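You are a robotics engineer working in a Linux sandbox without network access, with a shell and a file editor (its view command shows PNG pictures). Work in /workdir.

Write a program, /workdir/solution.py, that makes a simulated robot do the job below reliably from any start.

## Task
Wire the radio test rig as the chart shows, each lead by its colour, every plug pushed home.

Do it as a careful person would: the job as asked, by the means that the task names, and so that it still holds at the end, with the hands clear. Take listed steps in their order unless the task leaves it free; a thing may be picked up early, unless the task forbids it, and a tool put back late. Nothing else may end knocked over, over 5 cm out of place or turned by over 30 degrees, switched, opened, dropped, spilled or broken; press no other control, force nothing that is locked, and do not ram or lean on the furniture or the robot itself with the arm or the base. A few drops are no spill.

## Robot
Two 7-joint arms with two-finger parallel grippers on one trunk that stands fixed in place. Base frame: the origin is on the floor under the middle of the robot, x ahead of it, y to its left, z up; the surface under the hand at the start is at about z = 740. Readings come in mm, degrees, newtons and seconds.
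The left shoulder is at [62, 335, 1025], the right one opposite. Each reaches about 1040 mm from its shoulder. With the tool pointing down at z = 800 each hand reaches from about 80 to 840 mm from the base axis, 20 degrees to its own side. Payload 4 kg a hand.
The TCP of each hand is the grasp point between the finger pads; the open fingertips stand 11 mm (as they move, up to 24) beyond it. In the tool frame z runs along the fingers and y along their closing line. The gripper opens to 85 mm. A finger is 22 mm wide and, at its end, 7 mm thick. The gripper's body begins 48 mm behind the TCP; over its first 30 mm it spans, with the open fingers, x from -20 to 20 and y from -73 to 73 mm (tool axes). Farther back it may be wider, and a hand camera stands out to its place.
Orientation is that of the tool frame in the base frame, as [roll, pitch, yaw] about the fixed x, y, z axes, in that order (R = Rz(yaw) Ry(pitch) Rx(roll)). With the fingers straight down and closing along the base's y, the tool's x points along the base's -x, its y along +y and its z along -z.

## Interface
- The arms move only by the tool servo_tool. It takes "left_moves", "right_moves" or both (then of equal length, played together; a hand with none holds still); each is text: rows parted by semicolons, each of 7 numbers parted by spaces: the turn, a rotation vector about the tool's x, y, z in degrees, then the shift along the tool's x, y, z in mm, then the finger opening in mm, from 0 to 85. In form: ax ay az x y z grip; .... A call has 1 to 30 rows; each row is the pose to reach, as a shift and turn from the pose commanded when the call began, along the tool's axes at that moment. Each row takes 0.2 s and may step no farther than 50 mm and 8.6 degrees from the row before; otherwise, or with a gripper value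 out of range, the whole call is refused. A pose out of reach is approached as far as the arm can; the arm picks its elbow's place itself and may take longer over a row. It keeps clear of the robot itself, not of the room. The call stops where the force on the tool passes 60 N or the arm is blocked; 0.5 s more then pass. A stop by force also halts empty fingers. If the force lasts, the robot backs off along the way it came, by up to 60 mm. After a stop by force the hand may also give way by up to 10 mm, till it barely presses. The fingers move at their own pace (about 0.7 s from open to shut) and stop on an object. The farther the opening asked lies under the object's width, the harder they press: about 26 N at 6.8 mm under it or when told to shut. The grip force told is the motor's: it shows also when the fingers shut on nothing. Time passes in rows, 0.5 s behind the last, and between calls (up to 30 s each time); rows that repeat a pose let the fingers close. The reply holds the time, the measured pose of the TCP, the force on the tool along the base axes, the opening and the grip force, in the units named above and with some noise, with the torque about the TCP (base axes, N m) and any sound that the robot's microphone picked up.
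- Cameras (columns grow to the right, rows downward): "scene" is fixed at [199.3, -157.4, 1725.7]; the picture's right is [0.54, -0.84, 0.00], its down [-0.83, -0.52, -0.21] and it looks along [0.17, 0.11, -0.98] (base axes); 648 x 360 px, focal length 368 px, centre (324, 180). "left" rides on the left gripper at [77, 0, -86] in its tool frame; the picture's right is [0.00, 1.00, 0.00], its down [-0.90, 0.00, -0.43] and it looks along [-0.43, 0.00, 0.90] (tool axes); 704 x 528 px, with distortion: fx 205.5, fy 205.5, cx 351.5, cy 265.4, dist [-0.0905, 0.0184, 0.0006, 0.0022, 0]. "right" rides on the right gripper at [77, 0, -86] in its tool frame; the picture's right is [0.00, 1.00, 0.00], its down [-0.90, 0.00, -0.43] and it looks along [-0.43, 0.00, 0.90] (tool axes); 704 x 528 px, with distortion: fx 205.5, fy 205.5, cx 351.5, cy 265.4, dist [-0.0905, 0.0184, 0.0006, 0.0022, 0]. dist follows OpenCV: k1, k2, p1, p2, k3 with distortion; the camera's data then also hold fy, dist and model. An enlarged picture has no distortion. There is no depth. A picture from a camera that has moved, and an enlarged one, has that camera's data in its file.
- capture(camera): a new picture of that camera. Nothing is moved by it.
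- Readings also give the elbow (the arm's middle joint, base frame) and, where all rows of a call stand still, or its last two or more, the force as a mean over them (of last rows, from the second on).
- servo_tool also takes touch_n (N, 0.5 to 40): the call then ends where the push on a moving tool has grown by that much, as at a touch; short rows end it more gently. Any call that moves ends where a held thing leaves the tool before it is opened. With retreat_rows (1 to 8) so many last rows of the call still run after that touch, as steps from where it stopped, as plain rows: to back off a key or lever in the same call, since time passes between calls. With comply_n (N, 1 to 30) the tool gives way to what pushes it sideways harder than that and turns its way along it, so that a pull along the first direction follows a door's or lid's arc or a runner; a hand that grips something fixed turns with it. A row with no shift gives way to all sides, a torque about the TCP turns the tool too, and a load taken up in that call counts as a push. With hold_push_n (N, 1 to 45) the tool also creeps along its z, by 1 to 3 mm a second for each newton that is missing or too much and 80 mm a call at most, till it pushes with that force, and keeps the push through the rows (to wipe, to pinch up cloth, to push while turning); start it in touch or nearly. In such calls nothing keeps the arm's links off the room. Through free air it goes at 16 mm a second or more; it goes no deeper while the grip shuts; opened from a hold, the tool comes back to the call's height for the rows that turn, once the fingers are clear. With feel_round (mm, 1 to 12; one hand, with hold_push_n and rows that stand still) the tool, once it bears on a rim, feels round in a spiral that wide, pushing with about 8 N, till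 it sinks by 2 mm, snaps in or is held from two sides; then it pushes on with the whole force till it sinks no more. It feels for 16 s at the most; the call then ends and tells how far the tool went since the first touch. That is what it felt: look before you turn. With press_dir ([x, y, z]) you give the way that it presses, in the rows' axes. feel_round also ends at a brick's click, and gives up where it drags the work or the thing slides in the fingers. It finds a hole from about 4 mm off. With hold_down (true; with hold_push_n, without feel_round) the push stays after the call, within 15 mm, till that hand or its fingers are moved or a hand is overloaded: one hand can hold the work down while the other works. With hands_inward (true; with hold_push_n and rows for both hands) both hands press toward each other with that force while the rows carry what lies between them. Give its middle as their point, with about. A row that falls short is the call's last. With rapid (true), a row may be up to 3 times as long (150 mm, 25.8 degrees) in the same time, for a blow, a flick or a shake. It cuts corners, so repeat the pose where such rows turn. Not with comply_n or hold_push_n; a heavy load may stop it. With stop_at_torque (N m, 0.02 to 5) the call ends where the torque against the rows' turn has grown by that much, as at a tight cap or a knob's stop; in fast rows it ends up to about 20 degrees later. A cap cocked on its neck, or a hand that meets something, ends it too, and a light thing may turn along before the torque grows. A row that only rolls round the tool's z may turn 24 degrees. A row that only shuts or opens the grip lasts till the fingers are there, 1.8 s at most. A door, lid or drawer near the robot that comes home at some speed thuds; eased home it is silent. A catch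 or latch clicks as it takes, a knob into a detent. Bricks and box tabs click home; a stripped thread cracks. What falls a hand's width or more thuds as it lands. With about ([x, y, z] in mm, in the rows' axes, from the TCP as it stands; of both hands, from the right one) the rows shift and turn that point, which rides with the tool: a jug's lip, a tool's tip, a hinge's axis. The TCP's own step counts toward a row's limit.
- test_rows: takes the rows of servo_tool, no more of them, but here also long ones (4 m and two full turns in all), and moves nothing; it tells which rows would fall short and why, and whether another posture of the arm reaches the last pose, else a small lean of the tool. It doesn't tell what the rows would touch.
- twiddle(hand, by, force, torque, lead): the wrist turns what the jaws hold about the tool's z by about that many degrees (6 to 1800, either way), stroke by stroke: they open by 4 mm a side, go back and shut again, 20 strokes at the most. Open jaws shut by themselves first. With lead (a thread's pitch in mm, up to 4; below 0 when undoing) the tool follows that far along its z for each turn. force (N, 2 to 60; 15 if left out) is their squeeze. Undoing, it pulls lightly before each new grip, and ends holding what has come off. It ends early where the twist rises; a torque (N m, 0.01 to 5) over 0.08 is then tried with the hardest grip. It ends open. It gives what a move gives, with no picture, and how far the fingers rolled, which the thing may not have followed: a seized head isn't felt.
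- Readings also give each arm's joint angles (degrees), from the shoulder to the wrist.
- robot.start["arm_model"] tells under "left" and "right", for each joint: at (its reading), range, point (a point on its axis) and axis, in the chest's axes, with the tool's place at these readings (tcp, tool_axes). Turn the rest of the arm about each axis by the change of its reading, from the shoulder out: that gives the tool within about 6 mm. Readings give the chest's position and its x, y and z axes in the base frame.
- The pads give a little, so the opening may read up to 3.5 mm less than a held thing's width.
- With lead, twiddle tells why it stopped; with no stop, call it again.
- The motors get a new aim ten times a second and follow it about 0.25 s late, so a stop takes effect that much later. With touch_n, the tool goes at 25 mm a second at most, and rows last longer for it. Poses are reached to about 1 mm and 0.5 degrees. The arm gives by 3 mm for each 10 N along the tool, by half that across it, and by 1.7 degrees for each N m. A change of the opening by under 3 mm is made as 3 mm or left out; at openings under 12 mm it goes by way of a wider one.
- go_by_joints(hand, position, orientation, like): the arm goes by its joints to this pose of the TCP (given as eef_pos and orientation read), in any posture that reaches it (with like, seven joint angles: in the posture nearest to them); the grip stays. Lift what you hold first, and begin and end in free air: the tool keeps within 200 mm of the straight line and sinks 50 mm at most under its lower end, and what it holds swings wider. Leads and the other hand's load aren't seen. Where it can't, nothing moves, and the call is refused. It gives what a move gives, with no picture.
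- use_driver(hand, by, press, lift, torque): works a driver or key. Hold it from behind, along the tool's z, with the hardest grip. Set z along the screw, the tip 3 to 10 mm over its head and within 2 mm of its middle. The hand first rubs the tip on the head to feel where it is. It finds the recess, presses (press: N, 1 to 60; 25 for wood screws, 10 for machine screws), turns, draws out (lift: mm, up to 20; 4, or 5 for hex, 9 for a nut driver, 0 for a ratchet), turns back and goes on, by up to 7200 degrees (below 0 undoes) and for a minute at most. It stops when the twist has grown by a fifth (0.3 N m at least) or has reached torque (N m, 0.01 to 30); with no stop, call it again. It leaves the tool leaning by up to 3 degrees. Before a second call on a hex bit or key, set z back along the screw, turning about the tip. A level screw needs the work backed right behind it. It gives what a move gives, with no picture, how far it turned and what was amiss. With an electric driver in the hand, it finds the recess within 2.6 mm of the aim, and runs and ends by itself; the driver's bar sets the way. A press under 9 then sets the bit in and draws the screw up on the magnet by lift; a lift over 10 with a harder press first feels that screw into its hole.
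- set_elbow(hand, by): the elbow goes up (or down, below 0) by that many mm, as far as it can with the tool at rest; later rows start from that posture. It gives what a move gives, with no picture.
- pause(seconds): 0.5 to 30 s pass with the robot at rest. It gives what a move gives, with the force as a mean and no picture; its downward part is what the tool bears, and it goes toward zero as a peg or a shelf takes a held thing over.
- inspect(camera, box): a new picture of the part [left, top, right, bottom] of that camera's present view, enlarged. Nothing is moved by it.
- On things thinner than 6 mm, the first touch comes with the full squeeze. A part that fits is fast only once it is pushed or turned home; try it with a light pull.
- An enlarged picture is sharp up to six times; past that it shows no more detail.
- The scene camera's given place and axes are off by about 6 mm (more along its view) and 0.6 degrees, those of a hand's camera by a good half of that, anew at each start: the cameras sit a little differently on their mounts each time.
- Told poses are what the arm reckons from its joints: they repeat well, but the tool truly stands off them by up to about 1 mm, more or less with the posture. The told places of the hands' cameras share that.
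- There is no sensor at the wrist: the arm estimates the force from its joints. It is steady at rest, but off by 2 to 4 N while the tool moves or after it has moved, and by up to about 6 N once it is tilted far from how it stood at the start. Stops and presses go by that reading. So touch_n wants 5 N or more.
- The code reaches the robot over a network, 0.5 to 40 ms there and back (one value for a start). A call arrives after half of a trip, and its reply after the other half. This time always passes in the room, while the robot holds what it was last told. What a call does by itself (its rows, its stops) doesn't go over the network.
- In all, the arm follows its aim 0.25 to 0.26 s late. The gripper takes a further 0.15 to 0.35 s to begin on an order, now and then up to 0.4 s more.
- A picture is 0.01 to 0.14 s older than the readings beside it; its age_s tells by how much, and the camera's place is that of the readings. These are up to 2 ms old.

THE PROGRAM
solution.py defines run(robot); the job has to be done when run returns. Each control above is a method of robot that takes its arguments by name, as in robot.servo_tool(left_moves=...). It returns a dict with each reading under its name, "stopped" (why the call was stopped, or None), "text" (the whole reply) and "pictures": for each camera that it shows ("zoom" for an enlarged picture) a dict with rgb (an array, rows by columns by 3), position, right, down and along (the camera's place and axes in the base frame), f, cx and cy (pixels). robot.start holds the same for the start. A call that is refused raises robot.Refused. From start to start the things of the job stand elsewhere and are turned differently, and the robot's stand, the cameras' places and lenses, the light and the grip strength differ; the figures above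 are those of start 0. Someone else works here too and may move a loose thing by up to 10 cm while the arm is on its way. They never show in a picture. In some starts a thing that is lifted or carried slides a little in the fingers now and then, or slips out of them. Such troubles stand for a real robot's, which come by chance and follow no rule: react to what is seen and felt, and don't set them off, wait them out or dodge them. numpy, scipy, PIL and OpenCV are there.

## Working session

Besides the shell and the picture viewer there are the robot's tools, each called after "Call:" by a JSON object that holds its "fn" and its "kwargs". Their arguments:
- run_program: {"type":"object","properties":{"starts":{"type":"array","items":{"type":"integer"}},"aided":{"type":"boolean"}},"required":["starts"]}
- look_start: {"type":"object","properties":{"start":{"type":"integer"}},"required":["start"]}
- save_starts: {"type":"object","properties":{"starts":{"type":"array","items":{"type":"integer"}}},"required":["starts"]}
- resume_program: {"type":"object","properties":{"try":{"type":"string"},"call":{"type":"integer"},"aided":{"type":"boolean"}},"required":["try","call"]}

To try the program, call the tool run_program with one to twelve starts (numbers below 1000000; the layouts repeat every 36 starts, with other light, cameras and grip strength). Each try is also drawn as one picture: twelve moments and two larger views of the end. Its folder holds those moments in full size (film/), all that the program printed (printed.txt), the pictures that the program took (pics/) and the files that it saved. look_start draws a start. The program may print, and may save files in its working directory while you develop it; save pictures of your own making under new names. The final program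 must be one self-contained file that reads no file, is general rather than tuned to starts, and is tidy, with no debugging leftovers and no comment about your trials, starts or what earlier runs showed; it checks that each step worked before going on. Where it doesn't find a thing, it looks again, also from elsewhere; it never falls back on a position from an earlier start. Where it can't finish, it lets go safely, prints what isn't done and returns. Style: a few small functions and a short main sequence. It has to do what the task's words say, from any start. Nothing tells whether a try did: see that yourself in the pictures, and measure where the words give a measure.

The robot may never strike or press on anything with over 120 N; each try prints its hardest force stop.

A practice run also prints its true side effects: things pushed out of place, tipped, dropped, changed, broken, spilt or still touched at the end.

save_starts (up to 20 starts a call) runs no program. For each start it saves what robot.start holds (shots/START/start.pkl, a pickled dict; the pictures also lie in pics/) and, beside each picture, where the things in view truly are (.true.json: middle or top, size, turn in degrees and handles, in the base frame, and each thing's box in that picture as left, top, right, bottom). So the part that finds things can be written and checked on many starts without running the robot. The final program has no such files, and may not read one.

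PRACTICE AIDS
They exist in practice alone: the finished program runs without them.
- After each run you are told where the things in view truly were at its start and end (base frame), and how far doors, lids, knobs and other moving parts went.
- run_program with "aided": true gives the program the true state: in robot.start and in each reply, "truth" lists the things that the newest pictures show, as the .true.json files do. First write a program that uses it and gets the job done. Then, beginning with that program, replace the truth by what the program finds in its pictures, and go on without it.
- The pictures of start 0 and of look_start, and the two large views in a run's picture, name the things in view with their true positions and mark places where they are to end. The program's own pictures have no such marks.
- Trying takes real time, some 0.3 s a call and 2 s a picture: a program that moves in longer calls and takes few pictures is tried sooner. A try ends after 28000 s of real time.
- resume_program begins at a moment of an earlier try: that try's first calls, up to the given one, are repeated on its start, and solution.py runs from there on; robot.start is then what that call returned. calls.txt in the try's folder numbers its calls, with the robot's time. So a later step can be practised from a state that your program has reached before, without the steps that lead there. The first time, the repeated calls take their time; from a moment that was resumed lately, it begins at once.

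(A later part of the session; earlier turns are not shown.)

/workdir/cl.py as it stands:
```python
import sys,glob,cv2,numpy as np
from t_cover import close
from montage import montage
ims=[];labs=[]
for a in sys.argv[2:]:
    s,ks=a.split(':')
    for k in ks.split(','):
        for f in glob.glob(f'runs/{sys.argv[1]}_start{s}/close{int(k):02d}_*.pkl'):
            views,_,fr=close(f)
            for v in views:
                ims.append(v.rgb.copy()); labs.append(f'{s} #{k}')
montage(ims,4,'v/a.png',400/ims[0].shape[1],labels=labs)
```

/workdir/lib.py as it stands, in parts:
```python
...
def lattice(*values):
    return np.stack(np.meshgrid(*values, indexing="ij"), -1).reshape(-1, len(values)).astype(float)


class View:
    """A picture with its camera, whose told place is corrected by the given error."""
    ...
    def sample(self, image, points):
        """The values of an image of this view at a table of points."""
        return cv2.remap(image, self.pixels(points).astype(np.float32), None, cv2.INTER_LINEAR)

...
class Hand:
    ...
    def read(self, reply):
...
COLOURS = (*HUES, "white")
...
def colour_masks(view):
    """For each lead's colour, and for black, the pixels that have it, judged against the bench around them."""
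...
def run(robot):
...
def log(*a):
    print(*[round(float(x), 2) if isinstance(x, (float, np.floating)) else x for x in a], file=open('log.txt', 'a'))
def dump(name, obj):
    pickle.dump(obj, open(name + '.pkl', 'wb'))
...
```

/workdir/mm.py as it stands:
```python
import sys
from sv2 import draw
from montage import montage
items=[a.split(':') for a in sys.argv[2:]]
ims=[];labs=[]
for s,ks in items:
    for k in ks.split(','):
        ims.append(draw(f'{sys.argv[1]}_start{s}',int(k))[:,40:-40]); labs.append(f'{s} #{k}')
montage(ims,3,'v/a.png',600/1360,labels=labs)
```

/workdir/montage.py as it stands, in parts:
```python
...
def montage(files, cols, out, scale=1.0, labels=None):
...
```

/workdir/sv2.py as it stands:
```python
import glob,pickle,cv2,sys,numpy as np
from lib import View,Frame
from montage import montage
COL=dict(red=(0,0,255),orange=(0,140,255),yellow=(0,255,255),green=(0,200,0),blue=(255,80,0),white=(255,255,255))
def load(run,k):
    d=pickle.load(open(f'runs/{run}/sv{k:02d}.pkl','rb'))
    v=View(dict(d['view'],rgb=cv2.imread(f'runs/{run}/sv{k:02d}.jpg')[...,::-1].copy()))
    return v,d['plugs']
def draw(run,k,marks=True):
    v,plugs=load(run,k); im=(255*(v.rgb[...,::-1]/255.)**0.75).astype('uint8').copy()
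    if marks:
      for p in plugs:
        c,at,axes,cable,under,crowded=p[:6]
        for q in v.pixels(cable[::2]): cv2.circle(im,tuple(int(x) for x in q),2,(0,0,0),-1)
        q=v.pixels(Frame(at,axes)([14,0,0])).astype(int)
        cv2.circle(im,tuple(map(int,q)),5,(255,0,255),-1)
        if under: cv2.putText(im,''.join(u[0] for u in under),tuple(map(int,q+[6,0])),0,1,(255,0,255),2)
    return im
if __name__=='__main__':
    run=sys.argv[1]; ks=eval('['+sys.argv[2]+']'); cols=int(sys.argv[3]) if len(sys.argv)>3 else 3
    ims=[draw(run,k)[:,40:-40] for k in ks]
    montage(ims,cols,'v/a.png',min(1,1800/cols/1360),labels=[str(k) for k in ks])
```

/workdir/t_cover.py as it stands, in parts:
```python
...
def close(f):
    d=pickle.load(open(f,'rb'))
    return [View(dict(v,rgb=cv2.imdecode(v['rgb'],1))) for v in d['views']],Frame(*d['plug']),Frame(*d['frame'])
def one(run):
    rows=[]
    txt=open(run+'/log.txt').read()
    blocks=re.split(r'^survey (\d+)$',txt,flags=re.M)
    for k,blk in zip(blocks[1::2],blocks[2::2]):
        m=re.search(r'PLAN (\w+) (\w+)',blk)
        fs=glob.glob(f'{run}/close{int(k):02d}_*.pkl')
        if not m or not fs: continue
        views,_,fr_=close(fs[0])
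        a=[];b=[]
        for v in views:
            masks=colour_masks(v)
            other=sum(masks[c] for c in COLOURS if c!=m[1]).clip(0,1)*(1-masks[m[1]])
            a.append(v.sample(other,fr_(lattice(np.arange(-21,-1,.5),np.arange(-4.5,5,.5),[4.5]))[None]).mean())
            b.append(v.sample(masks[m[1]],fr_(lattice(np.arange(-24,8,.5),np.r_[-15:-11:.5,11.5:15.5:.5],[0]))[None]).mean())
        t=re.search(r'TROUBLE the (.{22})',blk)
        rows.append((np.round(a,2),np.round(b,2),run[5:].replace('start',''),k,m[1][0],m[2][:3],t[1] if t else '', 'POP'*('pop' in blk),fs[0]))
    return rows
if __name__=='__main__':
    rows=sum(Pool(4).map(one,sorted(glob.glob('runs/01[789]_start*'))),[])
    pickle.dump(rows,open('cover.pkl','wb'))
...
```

View /workdir/v/a.png

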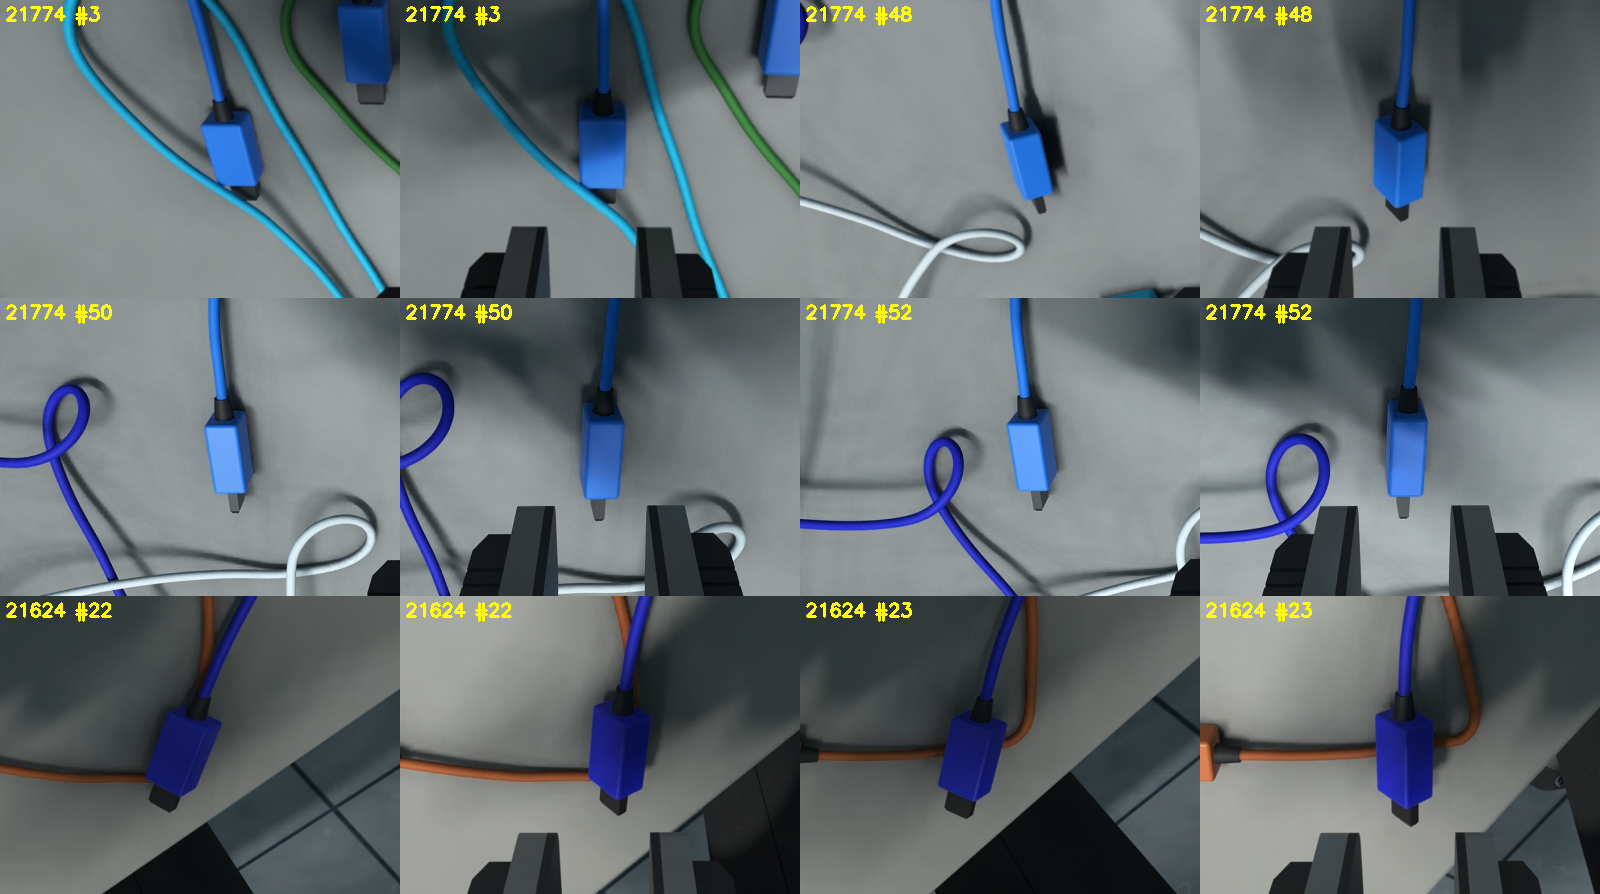

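```bash
cd /workdir && sed -i 's/v.rgb.copy()/v.rgb[...,::-1].copy()/' cl.py && cat montage.py | head -20; grep -n "inspect" runs/020_start21774/calls.txt | awk '{print}' | sed -n 28,42p | cut -c1-120; ls runs/020_start21774/pics | grep png | sed -n 30,50p | tr '\n' ' '
```

```text
import sys, cv2, numpy as np
def montage(files, cols, out, scale=1.0, labels=None):
    ims=[cv2.imread(f) if isinstance(f,str) else f for f in files]
    ims=[cv2.resize(i,None,fx=scale,fy=scale,interpolation=cv2.INTER_CUBIC if scale>1 else cv2.INTER_AREA) for i in ims]
    h=max(i.shape[0] for i in ims); w=max(i.shape[1] for i in ims)
    rows=(len(ims)+cols-1)//cols
    M=np.zeros((rows*h,cols*w,3),np.uint8)
    for k,i in enumerate(ims):
        r,c=divmod(k,cols); M[r*h:r*h+i.shape[0],c*w:c*w+i.shape[1]]=i
        if labels: cv2.putText(M,str(labels[k]),(c*w+5,r*h+20),0,0.6,(0,255,255),2)
    cv2.imwrite(out,M)
72:72 119.5 s inspect
74:74 121.0 s inspect
78:78 126.9 s inspect
82:82 132.8 s inspect
88:88 141.4 s inspect
89:89 141.4 s inspect
90:90 141.4 s inspect
91:91 141.4 s inspect
93:93 150.2 s inspect
94:94 150.2 s inspect
95:95 150.3 s inspect
96:96 150.3 s inspect
98:98 160.2 s inspect
99:99 160.2 s inspect
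100:100 160.2 s inspect
085_zoom.png 089_zoom.png 091_zoom.png 096_zoom.png 1000_zoom.png 1001_zoom.png 1002_zoom.png 1003_zoom.png 1007_zoom.png 1009_zoom.png 1019_zoom.png 101_zoom.png 1020_zoom.png 1021_zoom.png 1022_zoom.png 1024_zoom.png 1025_zoom.png 1026_zoom.png 1027_zoom.png 1029_zoom.png 1030_zoom.png 
```

```bash
cd /workdir && python3 - <<'E'
from montage import montage
import glob
fs=[f for k in range(76,88) for f in glob.glob(f'runs/020_start21774/pics/{k:03d}_*.png')]
print(fs)
montage(fs,3,'v/a.png',0.7,labels=[f[-12:] for f in fs])
E
```

```text
['runs/020_start21774/pics/082_zoom.png', 'runs/020_start21774/pics/083_zoom.png', 'runs/020_start21774/pics/084_zoom.png', 'runs/020_start21774/pics/085_zoom.png']
```

View /workdir/v/a.png

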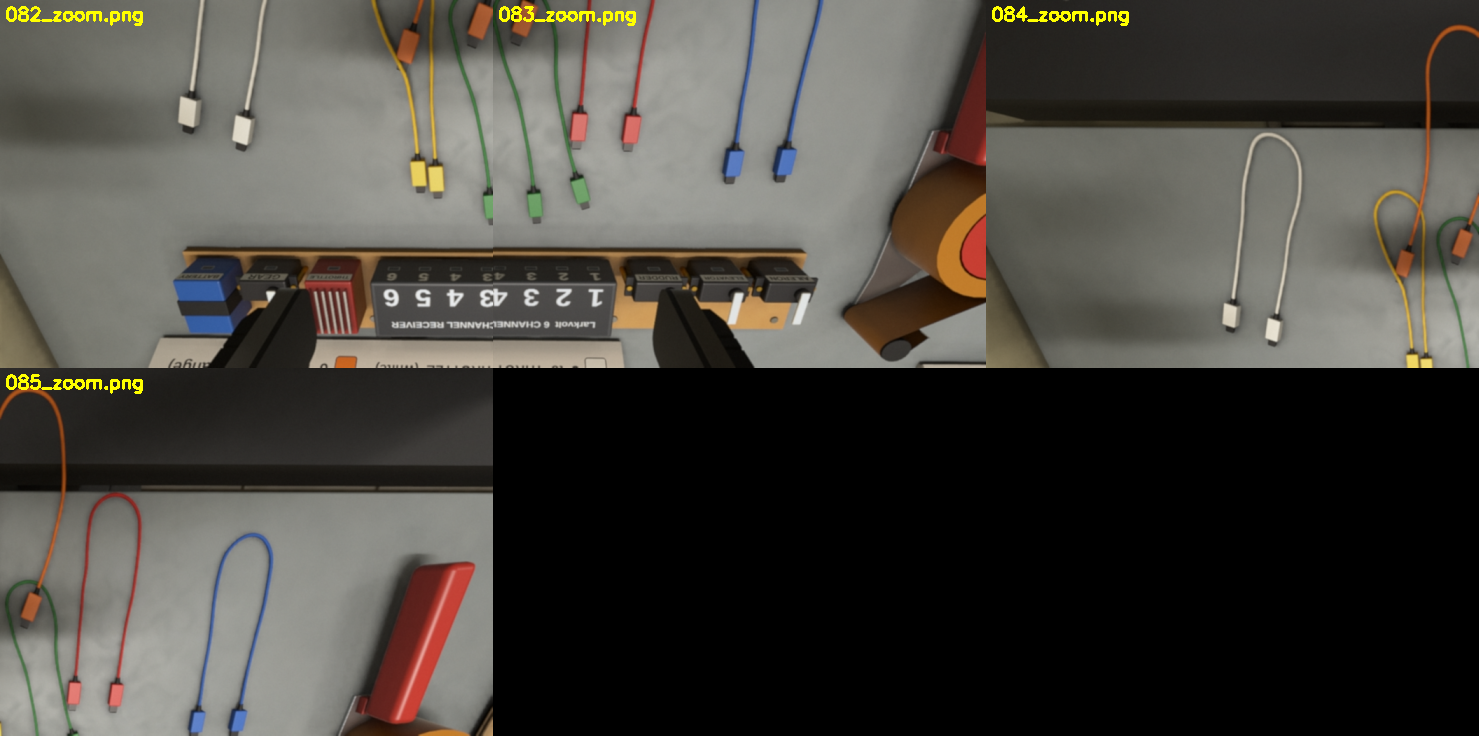

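```bash
cd /workdir && python3 - <<'E'
from montage import montage
import glob
fs=[f for k in range(92,106) for f in glob.glob(f'runs/020_start21774/pics/{k:03d}_*.png')]
montage(fs[:3],3,'v/a.png',0.7,labels=[f[-12:] for f in fs])
E
```

```text
(no output)
```

View /workdir/v/a.png

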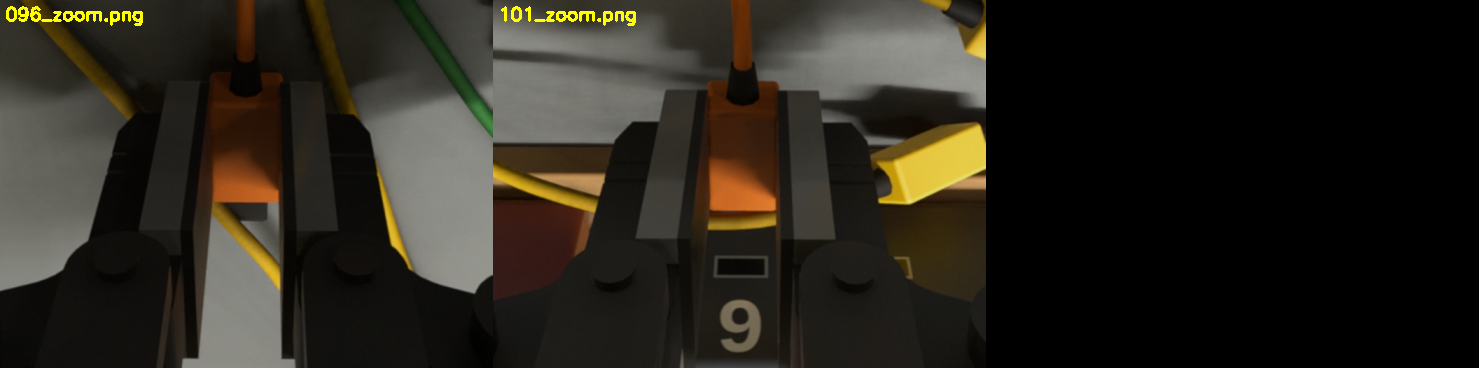

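```bash
cd /workdir && python3 mm.py 020 21624:1,3,5,8,10,16,17,18,19,20,22,25
```

```text
(no output)
```

View /workdir/v/a.png

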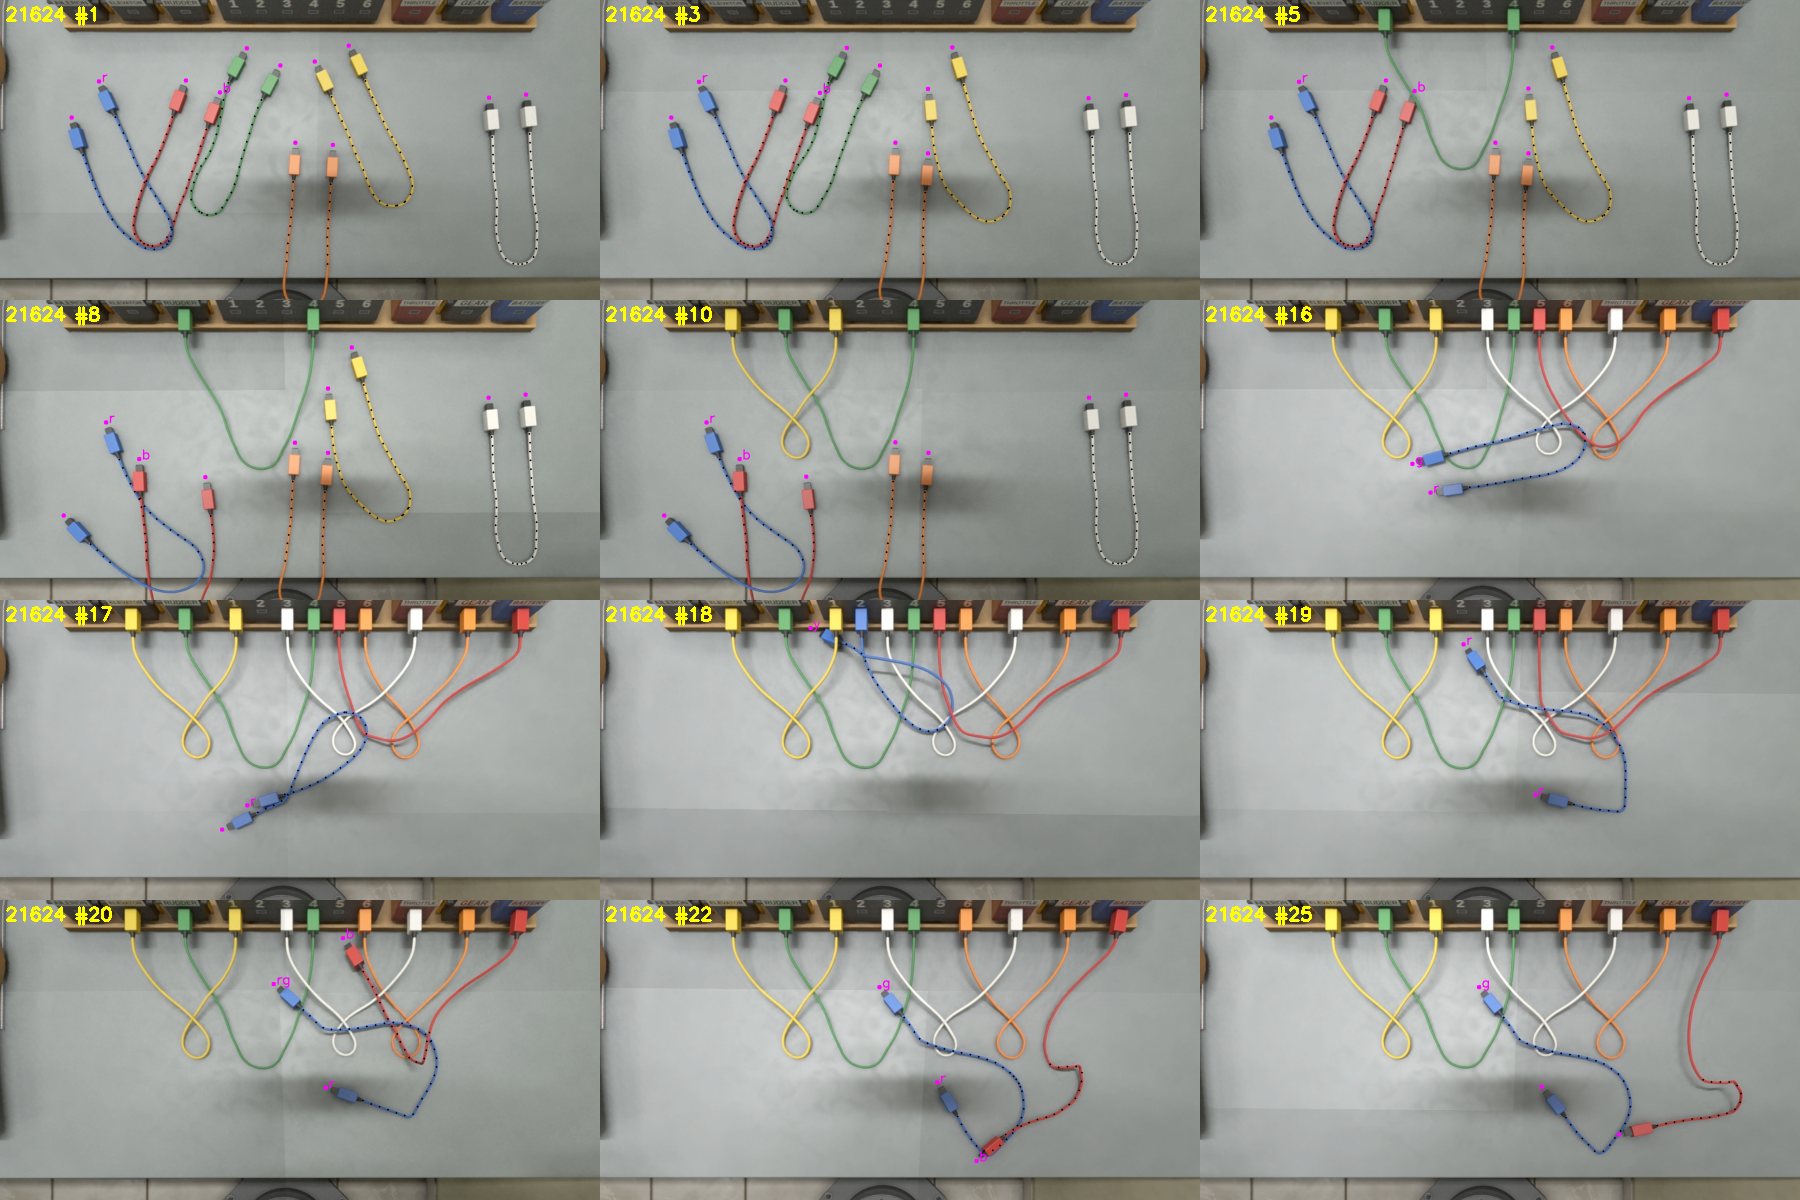

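```bash
cd /workdir && cat runs/020_start21774/pics/096_zoom.json | head -c 600; echo; cat > t_nose.py <<'E'
import glob,json,re,numpy as np,cv2,pickle
from multiprocessing import Pool
from lib import *
def one(run):
    rows=[]
    for f in sorted(glob.glob(run+'/pics/*_zoom.json')):
        j=json.load(open(f)); j=j.get('camera',j) if isinstance(j.get('camera'),dict) else j
        rgb=None
        # in-hand views: strong zoom aimed at the fingertips
        d=np.array([352-j['cx'],264-j['cy']])/j['f']
        if not (abs(d[0])<0.04 and 0.1<d[1]<0.3 and 900<j['f']<1300): continue
        rgb=cv2.imread(f[:-4]+'png')[...,::-1].copy()
        v=View(dict(j,rgb=rgb)); m=colour_masks(v)
        body={c:m[c][150:250,325:380].mean() for c in COLOURS}
        c=max(body,key=body.get)
        if body[c]<0.5: continue
        nose={o:m[o][300:320,330:375].mean() for o in COLOURS if o!=c}
        rows.append((max(nose.values()),max(nose,key=nose.get),c,f,j['f'],d[1]))
    return rows
if __name__=='__main__':
    rows=sum(Pool(4).map(one,sorted(glob.glob('runs/020_start*')+glob.glob('runs/019_start*'))),[])
    pickle.dump(rows,open('nose.pkl','wb'))
    print(len(rows),np.percentile([r[4:] for r in rows],[0,50,100],axis=0))
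    from collections import Counter
    print(Counter(r[1] for r in rows if r[0]>0.15))
E
python3 - <<'E'
import json
for k in ('096','101','091'):
    j=json.load(open(f'/workdir/runs/020_start21774/pics/{k}_zoom.json')); print(j['f'],j['cx'],j['cy'],(352-j['cx'])/j['f'],(264-j['cy'])/j['f'])
E
```

```text
{"position": [199.0, -68.0, 848.6], "right": [0.3488, 0.9372, 0.0016], "down": [0.8045, -0.3004, 0.5124], "along": [0.4806, -0.1774, -0.8588], "f": 1194.1, "cx": 377.4, "cy": -9.4, "age_s": 0.023}
1194.1 377.4 -9.4 -0.021271250314044032 0.22895904865589148
1195.4 383.2 2.2 -0.026100050192404203 0.21900619039651997
1208.7 364.8 270.8 -0.010589889964424597 -0.005625879043600571
```

```bash
cd /workdir && python3 t_nose.py && python3 - <<'E'
import pickle,cv2
from montage import montage
rows=sorted(pickle.load(open('nose.pkl','rb')),key=lambda r:-r[0])
sel=[r for r in rows if r[1]!='white'][:12]+[r for r in rows if r[1]=='white'][:12]
ims=[cv2.imread(r[3][:-4]+'png')[90:400,230:480] for r in sel]
montage(ims,12,'v/a.png',0.6,labels=[f'{r[1][0]}{r[0]:.2f}' for r in sel])
print([r[3][5:-10].replace('start','').replace('/pics/',':') for r in sel[:12]])
E
```

```text
526 [[1184.9     0.19]
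 [1194.1     0.23]
 [1200.6     0.28]]
Counter({'white': 380, 'green': 3, 'yellow': 2, 'orange': 1})
['019_3016:168', '020_21624:266', '020_21774:101', '019_1089:179', '019_3016:163', '019_3016:414', '019_7006:180', '019_727:301', '019_727:277', '020_7006:177', '019_8015:217', '019_7006:117']
```

View /workdir/v/a.png

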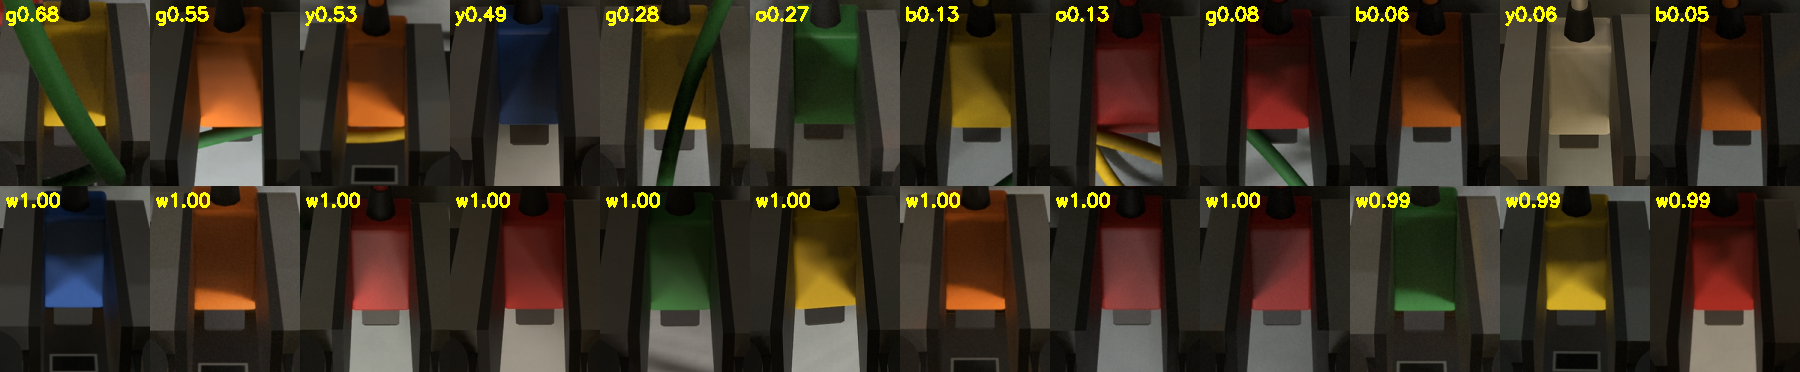

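```bash
cd /workdir && cat > t_nose2.py <<'E'
import glob,pickle,re,sys,numpy as np,cv2
from multiprocessing import Pool
from lib import *
from t_cover import close
from montage import montage
def one(run):
    rows=[]
    blocks=re.split(r'^survey (\d+)$',open(run+'/log.txt').read(),flags=re.M)
    for k,blk in zip(blocks[1::2],blocks[2::2]):
        m=re.search(r'PLAN (\w+) (\w+)',blk); fs=glob.glob(f'{run}/close{int(k):02d}_*.pkl')
        if not m or not fs: continue
        views,_,fr_=close(fs[0]); a=[]
        for v in views:
            masks=colour_masks(v)
            other=sum(masks[c] for c in COLOURS if c!=m[1]).clip(0,1)*(1-masks[m[1]])
            a.append(v.sample(other,fr_(lattice(np.arange(3,8.1,.5),np.arange(-3,3.1,.5),[1.5]))[None]).mean())
        rows.append((np.round(a,2),run[5:].replace('start','')+'#'+k,fs[0]))
    return rows
if __name__=='__main__':
    rows=sorted(sum(Pool(4).map(one,sorted(glob.glob('runs/01[789]_start*')+glob.glob('runs/020_start*'))),[]),key=lambda r:-r[0].max())
    print(len(rows),[(r[1],r[0].tolist()) for r in rows[:30]])
    montage([close(r[2])[0][int(r[0].argmax())].rgb[100:480,200:500,::-1].copy() for r in rows[:30]],10,'v/a.png',0.55,labels=[f'{r[0].max():.2f} {r[0].min():.2f}' for r in rows[:30]])
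E
python3 t_nose2.py
```

```text
620 [('018_7006#26', [0.9900000095367432, 1.0]), ('018_5012#17', [0.9599999785423279, 0.9399999976158142]), ('020_21774#42', [0.8500000238418579, 0.7099999785423279]), ('018_4010#27', [0.550000011920929, 0.8299999833106995]), ('017_5#8', [0.0, 0.7799999713897705]), ('017_10#11', [0.7699999809265137, 0.12999999523162842]), ('019_727#12', [0.7699999809265137, 0.4099999964237213]), ('018_12028#44', [0.7599999904632568, 0.0]), ('018_7006#33', [0.05999999865889549, 0.7400000095367432]), ('018_8015#59', [0.7400000095367432, 0.2800000011920929]), ('017_11#12', [0.7200000286102295, 0.699999988079071]), ('018_11019#32', [0.7099999785423279, 0.5600000023841858]), ('017_33#10', [0.6499999761581421, 0.699999988079071]), ('018_7006#18', [0.5600000023841858, 0.6899999976158142]), ('018_8015#19', [0.6700000166893005, 0.28999999165534973]), ('017_12#14', [0.6499999761581421, 0.0]), ('018_6030#15', [0.6200000047683716, 0.6499999761581421]), ('018_4010#28', [0.3100000023841858, 0.6399999856948853]), ('018_7006#39', [0.6200000047683716, 0.15000000596046448]), ('018_7006#48', [0.6200000047683716, 0.0]), ('018_12028#8', [0.0, 0.6100000143051147]), ('020_21624#11', [0.550000011920929, 0.5]), ('019_3016#5', [0.0, 0.5299999713897705]), ('018_4010#17', [0.49000000953674316, 0.029999999329447746]), ('018_10009#20', [0.46000000834465027, 0.0]), ('017_12#15', [0.2199999988079071, 0.41999998688697815]), ('018_9031#13', [0.05999999865889549, 0.41999998688697815]), ('018_8015#53', [0.3799999952316284, 0.0]), ('019_1816#14', [0.3799999952316284, 0.0]), ('019_3016#29', [0.0, 0.3799999952316284])]
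```

View /workdir/v/a.png

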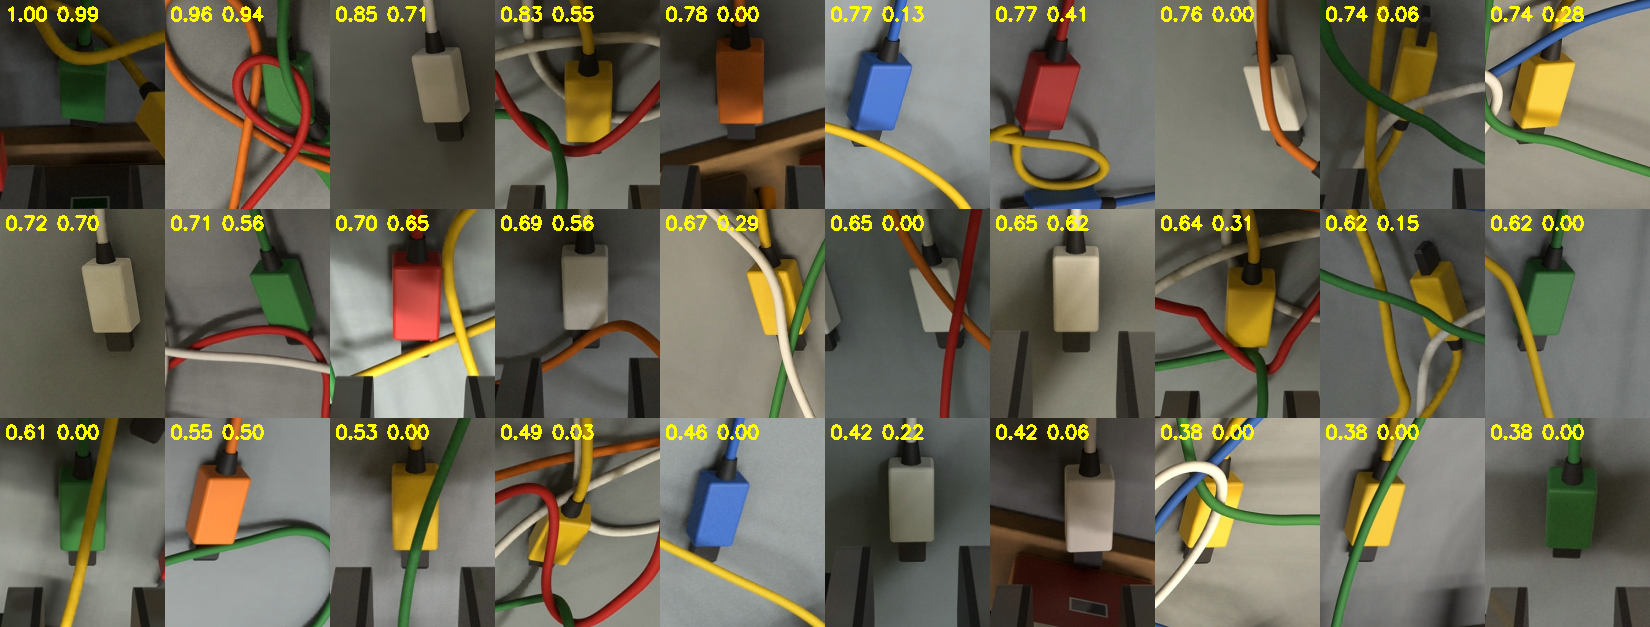

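```bash
cd /workdir && sed -i 's/clip(0,1)\*(1-masks\[m\[1\]\])/clip(0,1)*(1-masks[m[1]])*(1-masks["black"])/; s/print(len(rows),.*/print(len(rows),[(i,r[0].round(2)) for i,r in enumerate(rows) if r[1]=="020_21774#3"],sum(r[0].max()>.15 for r in rows)); rows=rows[18:]/' t_nose2.py && python3 t_nose2.py
```

```text
620 [(24, array([0.16, 0.37], dtype=float32))] 38
```

View /workdir/v/a.png

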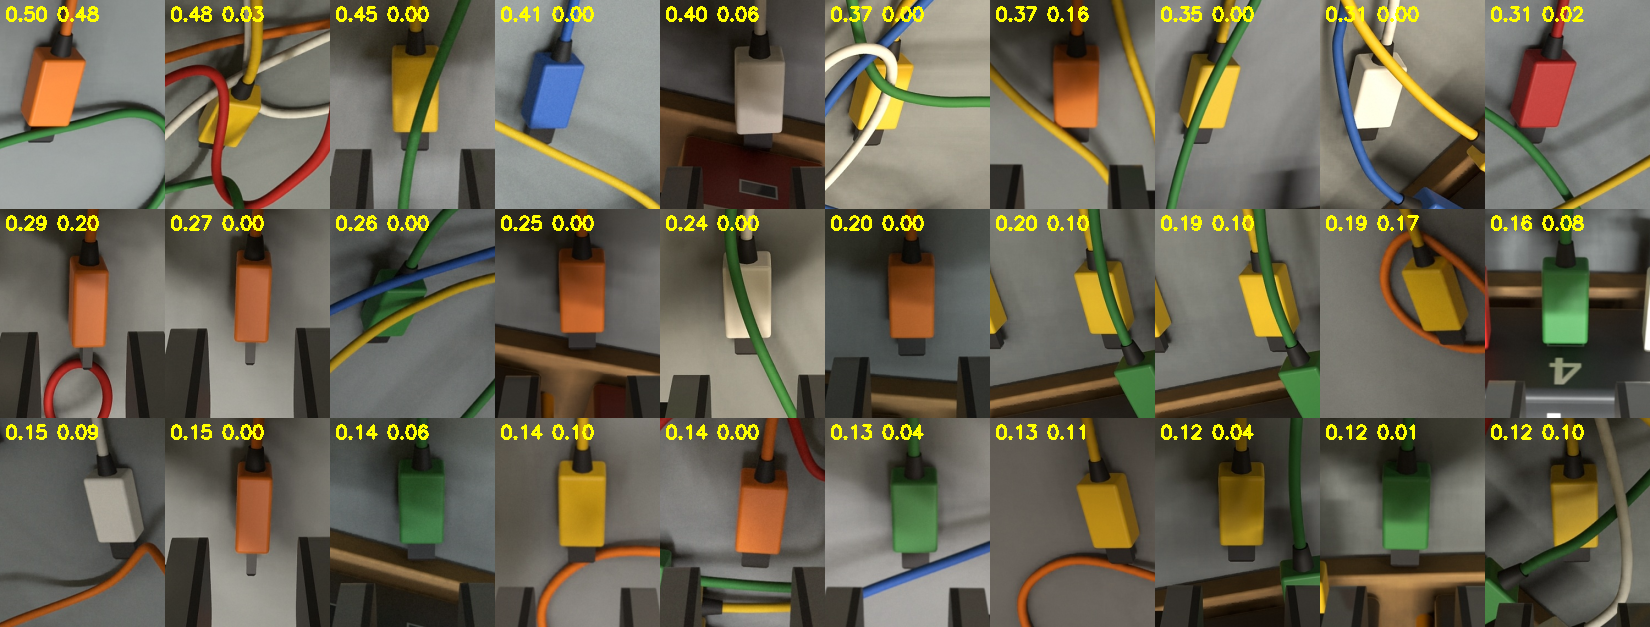

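```bash
cd /workdir && ls shots | head -3 && python3 - <<'E'
import pickle,numpy as np
from scipy.spatial.transform import Rotation as R
np.set_printoptions(suppress=True,precision=0)
st=pickle.load(open('shots/0/start.pkl','rb')); m=st['arm_model']['right']
def pt(j,n):
    p=np.array(m['point'][n],float)
    for k in reversed(range(n)):
        p=R.from_rotvec(np.multiply(m['axis'][k],j[k]-m['at'][k]),degrees=True).apply(p-m['point'][k])+m['point'][k]
    return p+st['chest position']
for j in ([-16,49,-53,144,131,33,163],[-20,43,-23,133,126,-22,82],[35,20,55,90,160,-80,20],[59,60,57,72,131,-65,-2],m['at'],[-117,-28,-85,99,152,-85,35]):
    print(np.array(j),'elbow',pt(j,3),'wrist',pt(j,5))
E
grep -h "leant" runs/0*/log.txt | wc -l; grep -l "leant" runs/0*/log.txt | tr '\n' ' '; grep -h reposture runs/020*/log.txt
```

```text
0
1
10
[-16  49 -53 144 131  33 163] elbow [ 360. -424. 1305.] wrist [ 284. -245. 1058.]
[-20  43 -23 133 126 -22  82] elbow [ 326. -433. 1334.] wrist [ 365. -345. 1035.]
[ 35  20  55  90 160 -80  20] elbow [ 187. -251. 1418.] wrist [ 475. -359. 1355.]
[ 59  60  57  72 131 -65  -2] elbow [ 256.  -20. 1231.] wrist [ 555.   -3. 1133.]
[-43.  20. -65.  84.  18.  87. 159.] elbow [ 155. -432. 1422.] wrist [ 445. -312. 1409.]
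[-117  -28  -85   99  152  -85   35] elbow [ 142. -144. 1393.] wrist [ 399. -322. 1360.]
10
runs/014_start10/log.txt runs/020_start21624/log.txt runs/020_start21774/log.txt    reposture right [-117.  -28.  -85.   99.  152.  -85.   35.]
   reposture right [-117.  -26.  -88.   99.  154.  -83.   32.]
   reposture left [ -59.   26.  -87.   98. -154.  -81.  -32.]
   reposture left [  45.   83.  -34.   21. -175. -118. -135.]
   reposture right [ 95.  45.  46. 125. 176. -38. -13.]
   reposture right [ 95.  45.  48. 124. 175. -41. -12.]
   reposture left [  80.   67.   24.   42. -176. -118.  -67.]
   reposture right [-24.   6. -28. 100.   3.  74. 175.]
   reposture right [ 98.  65.  50. 114. 173. -49. -27.]
   reposture right [ 94.  53.  45. 120. 175. -45. -22.]
```

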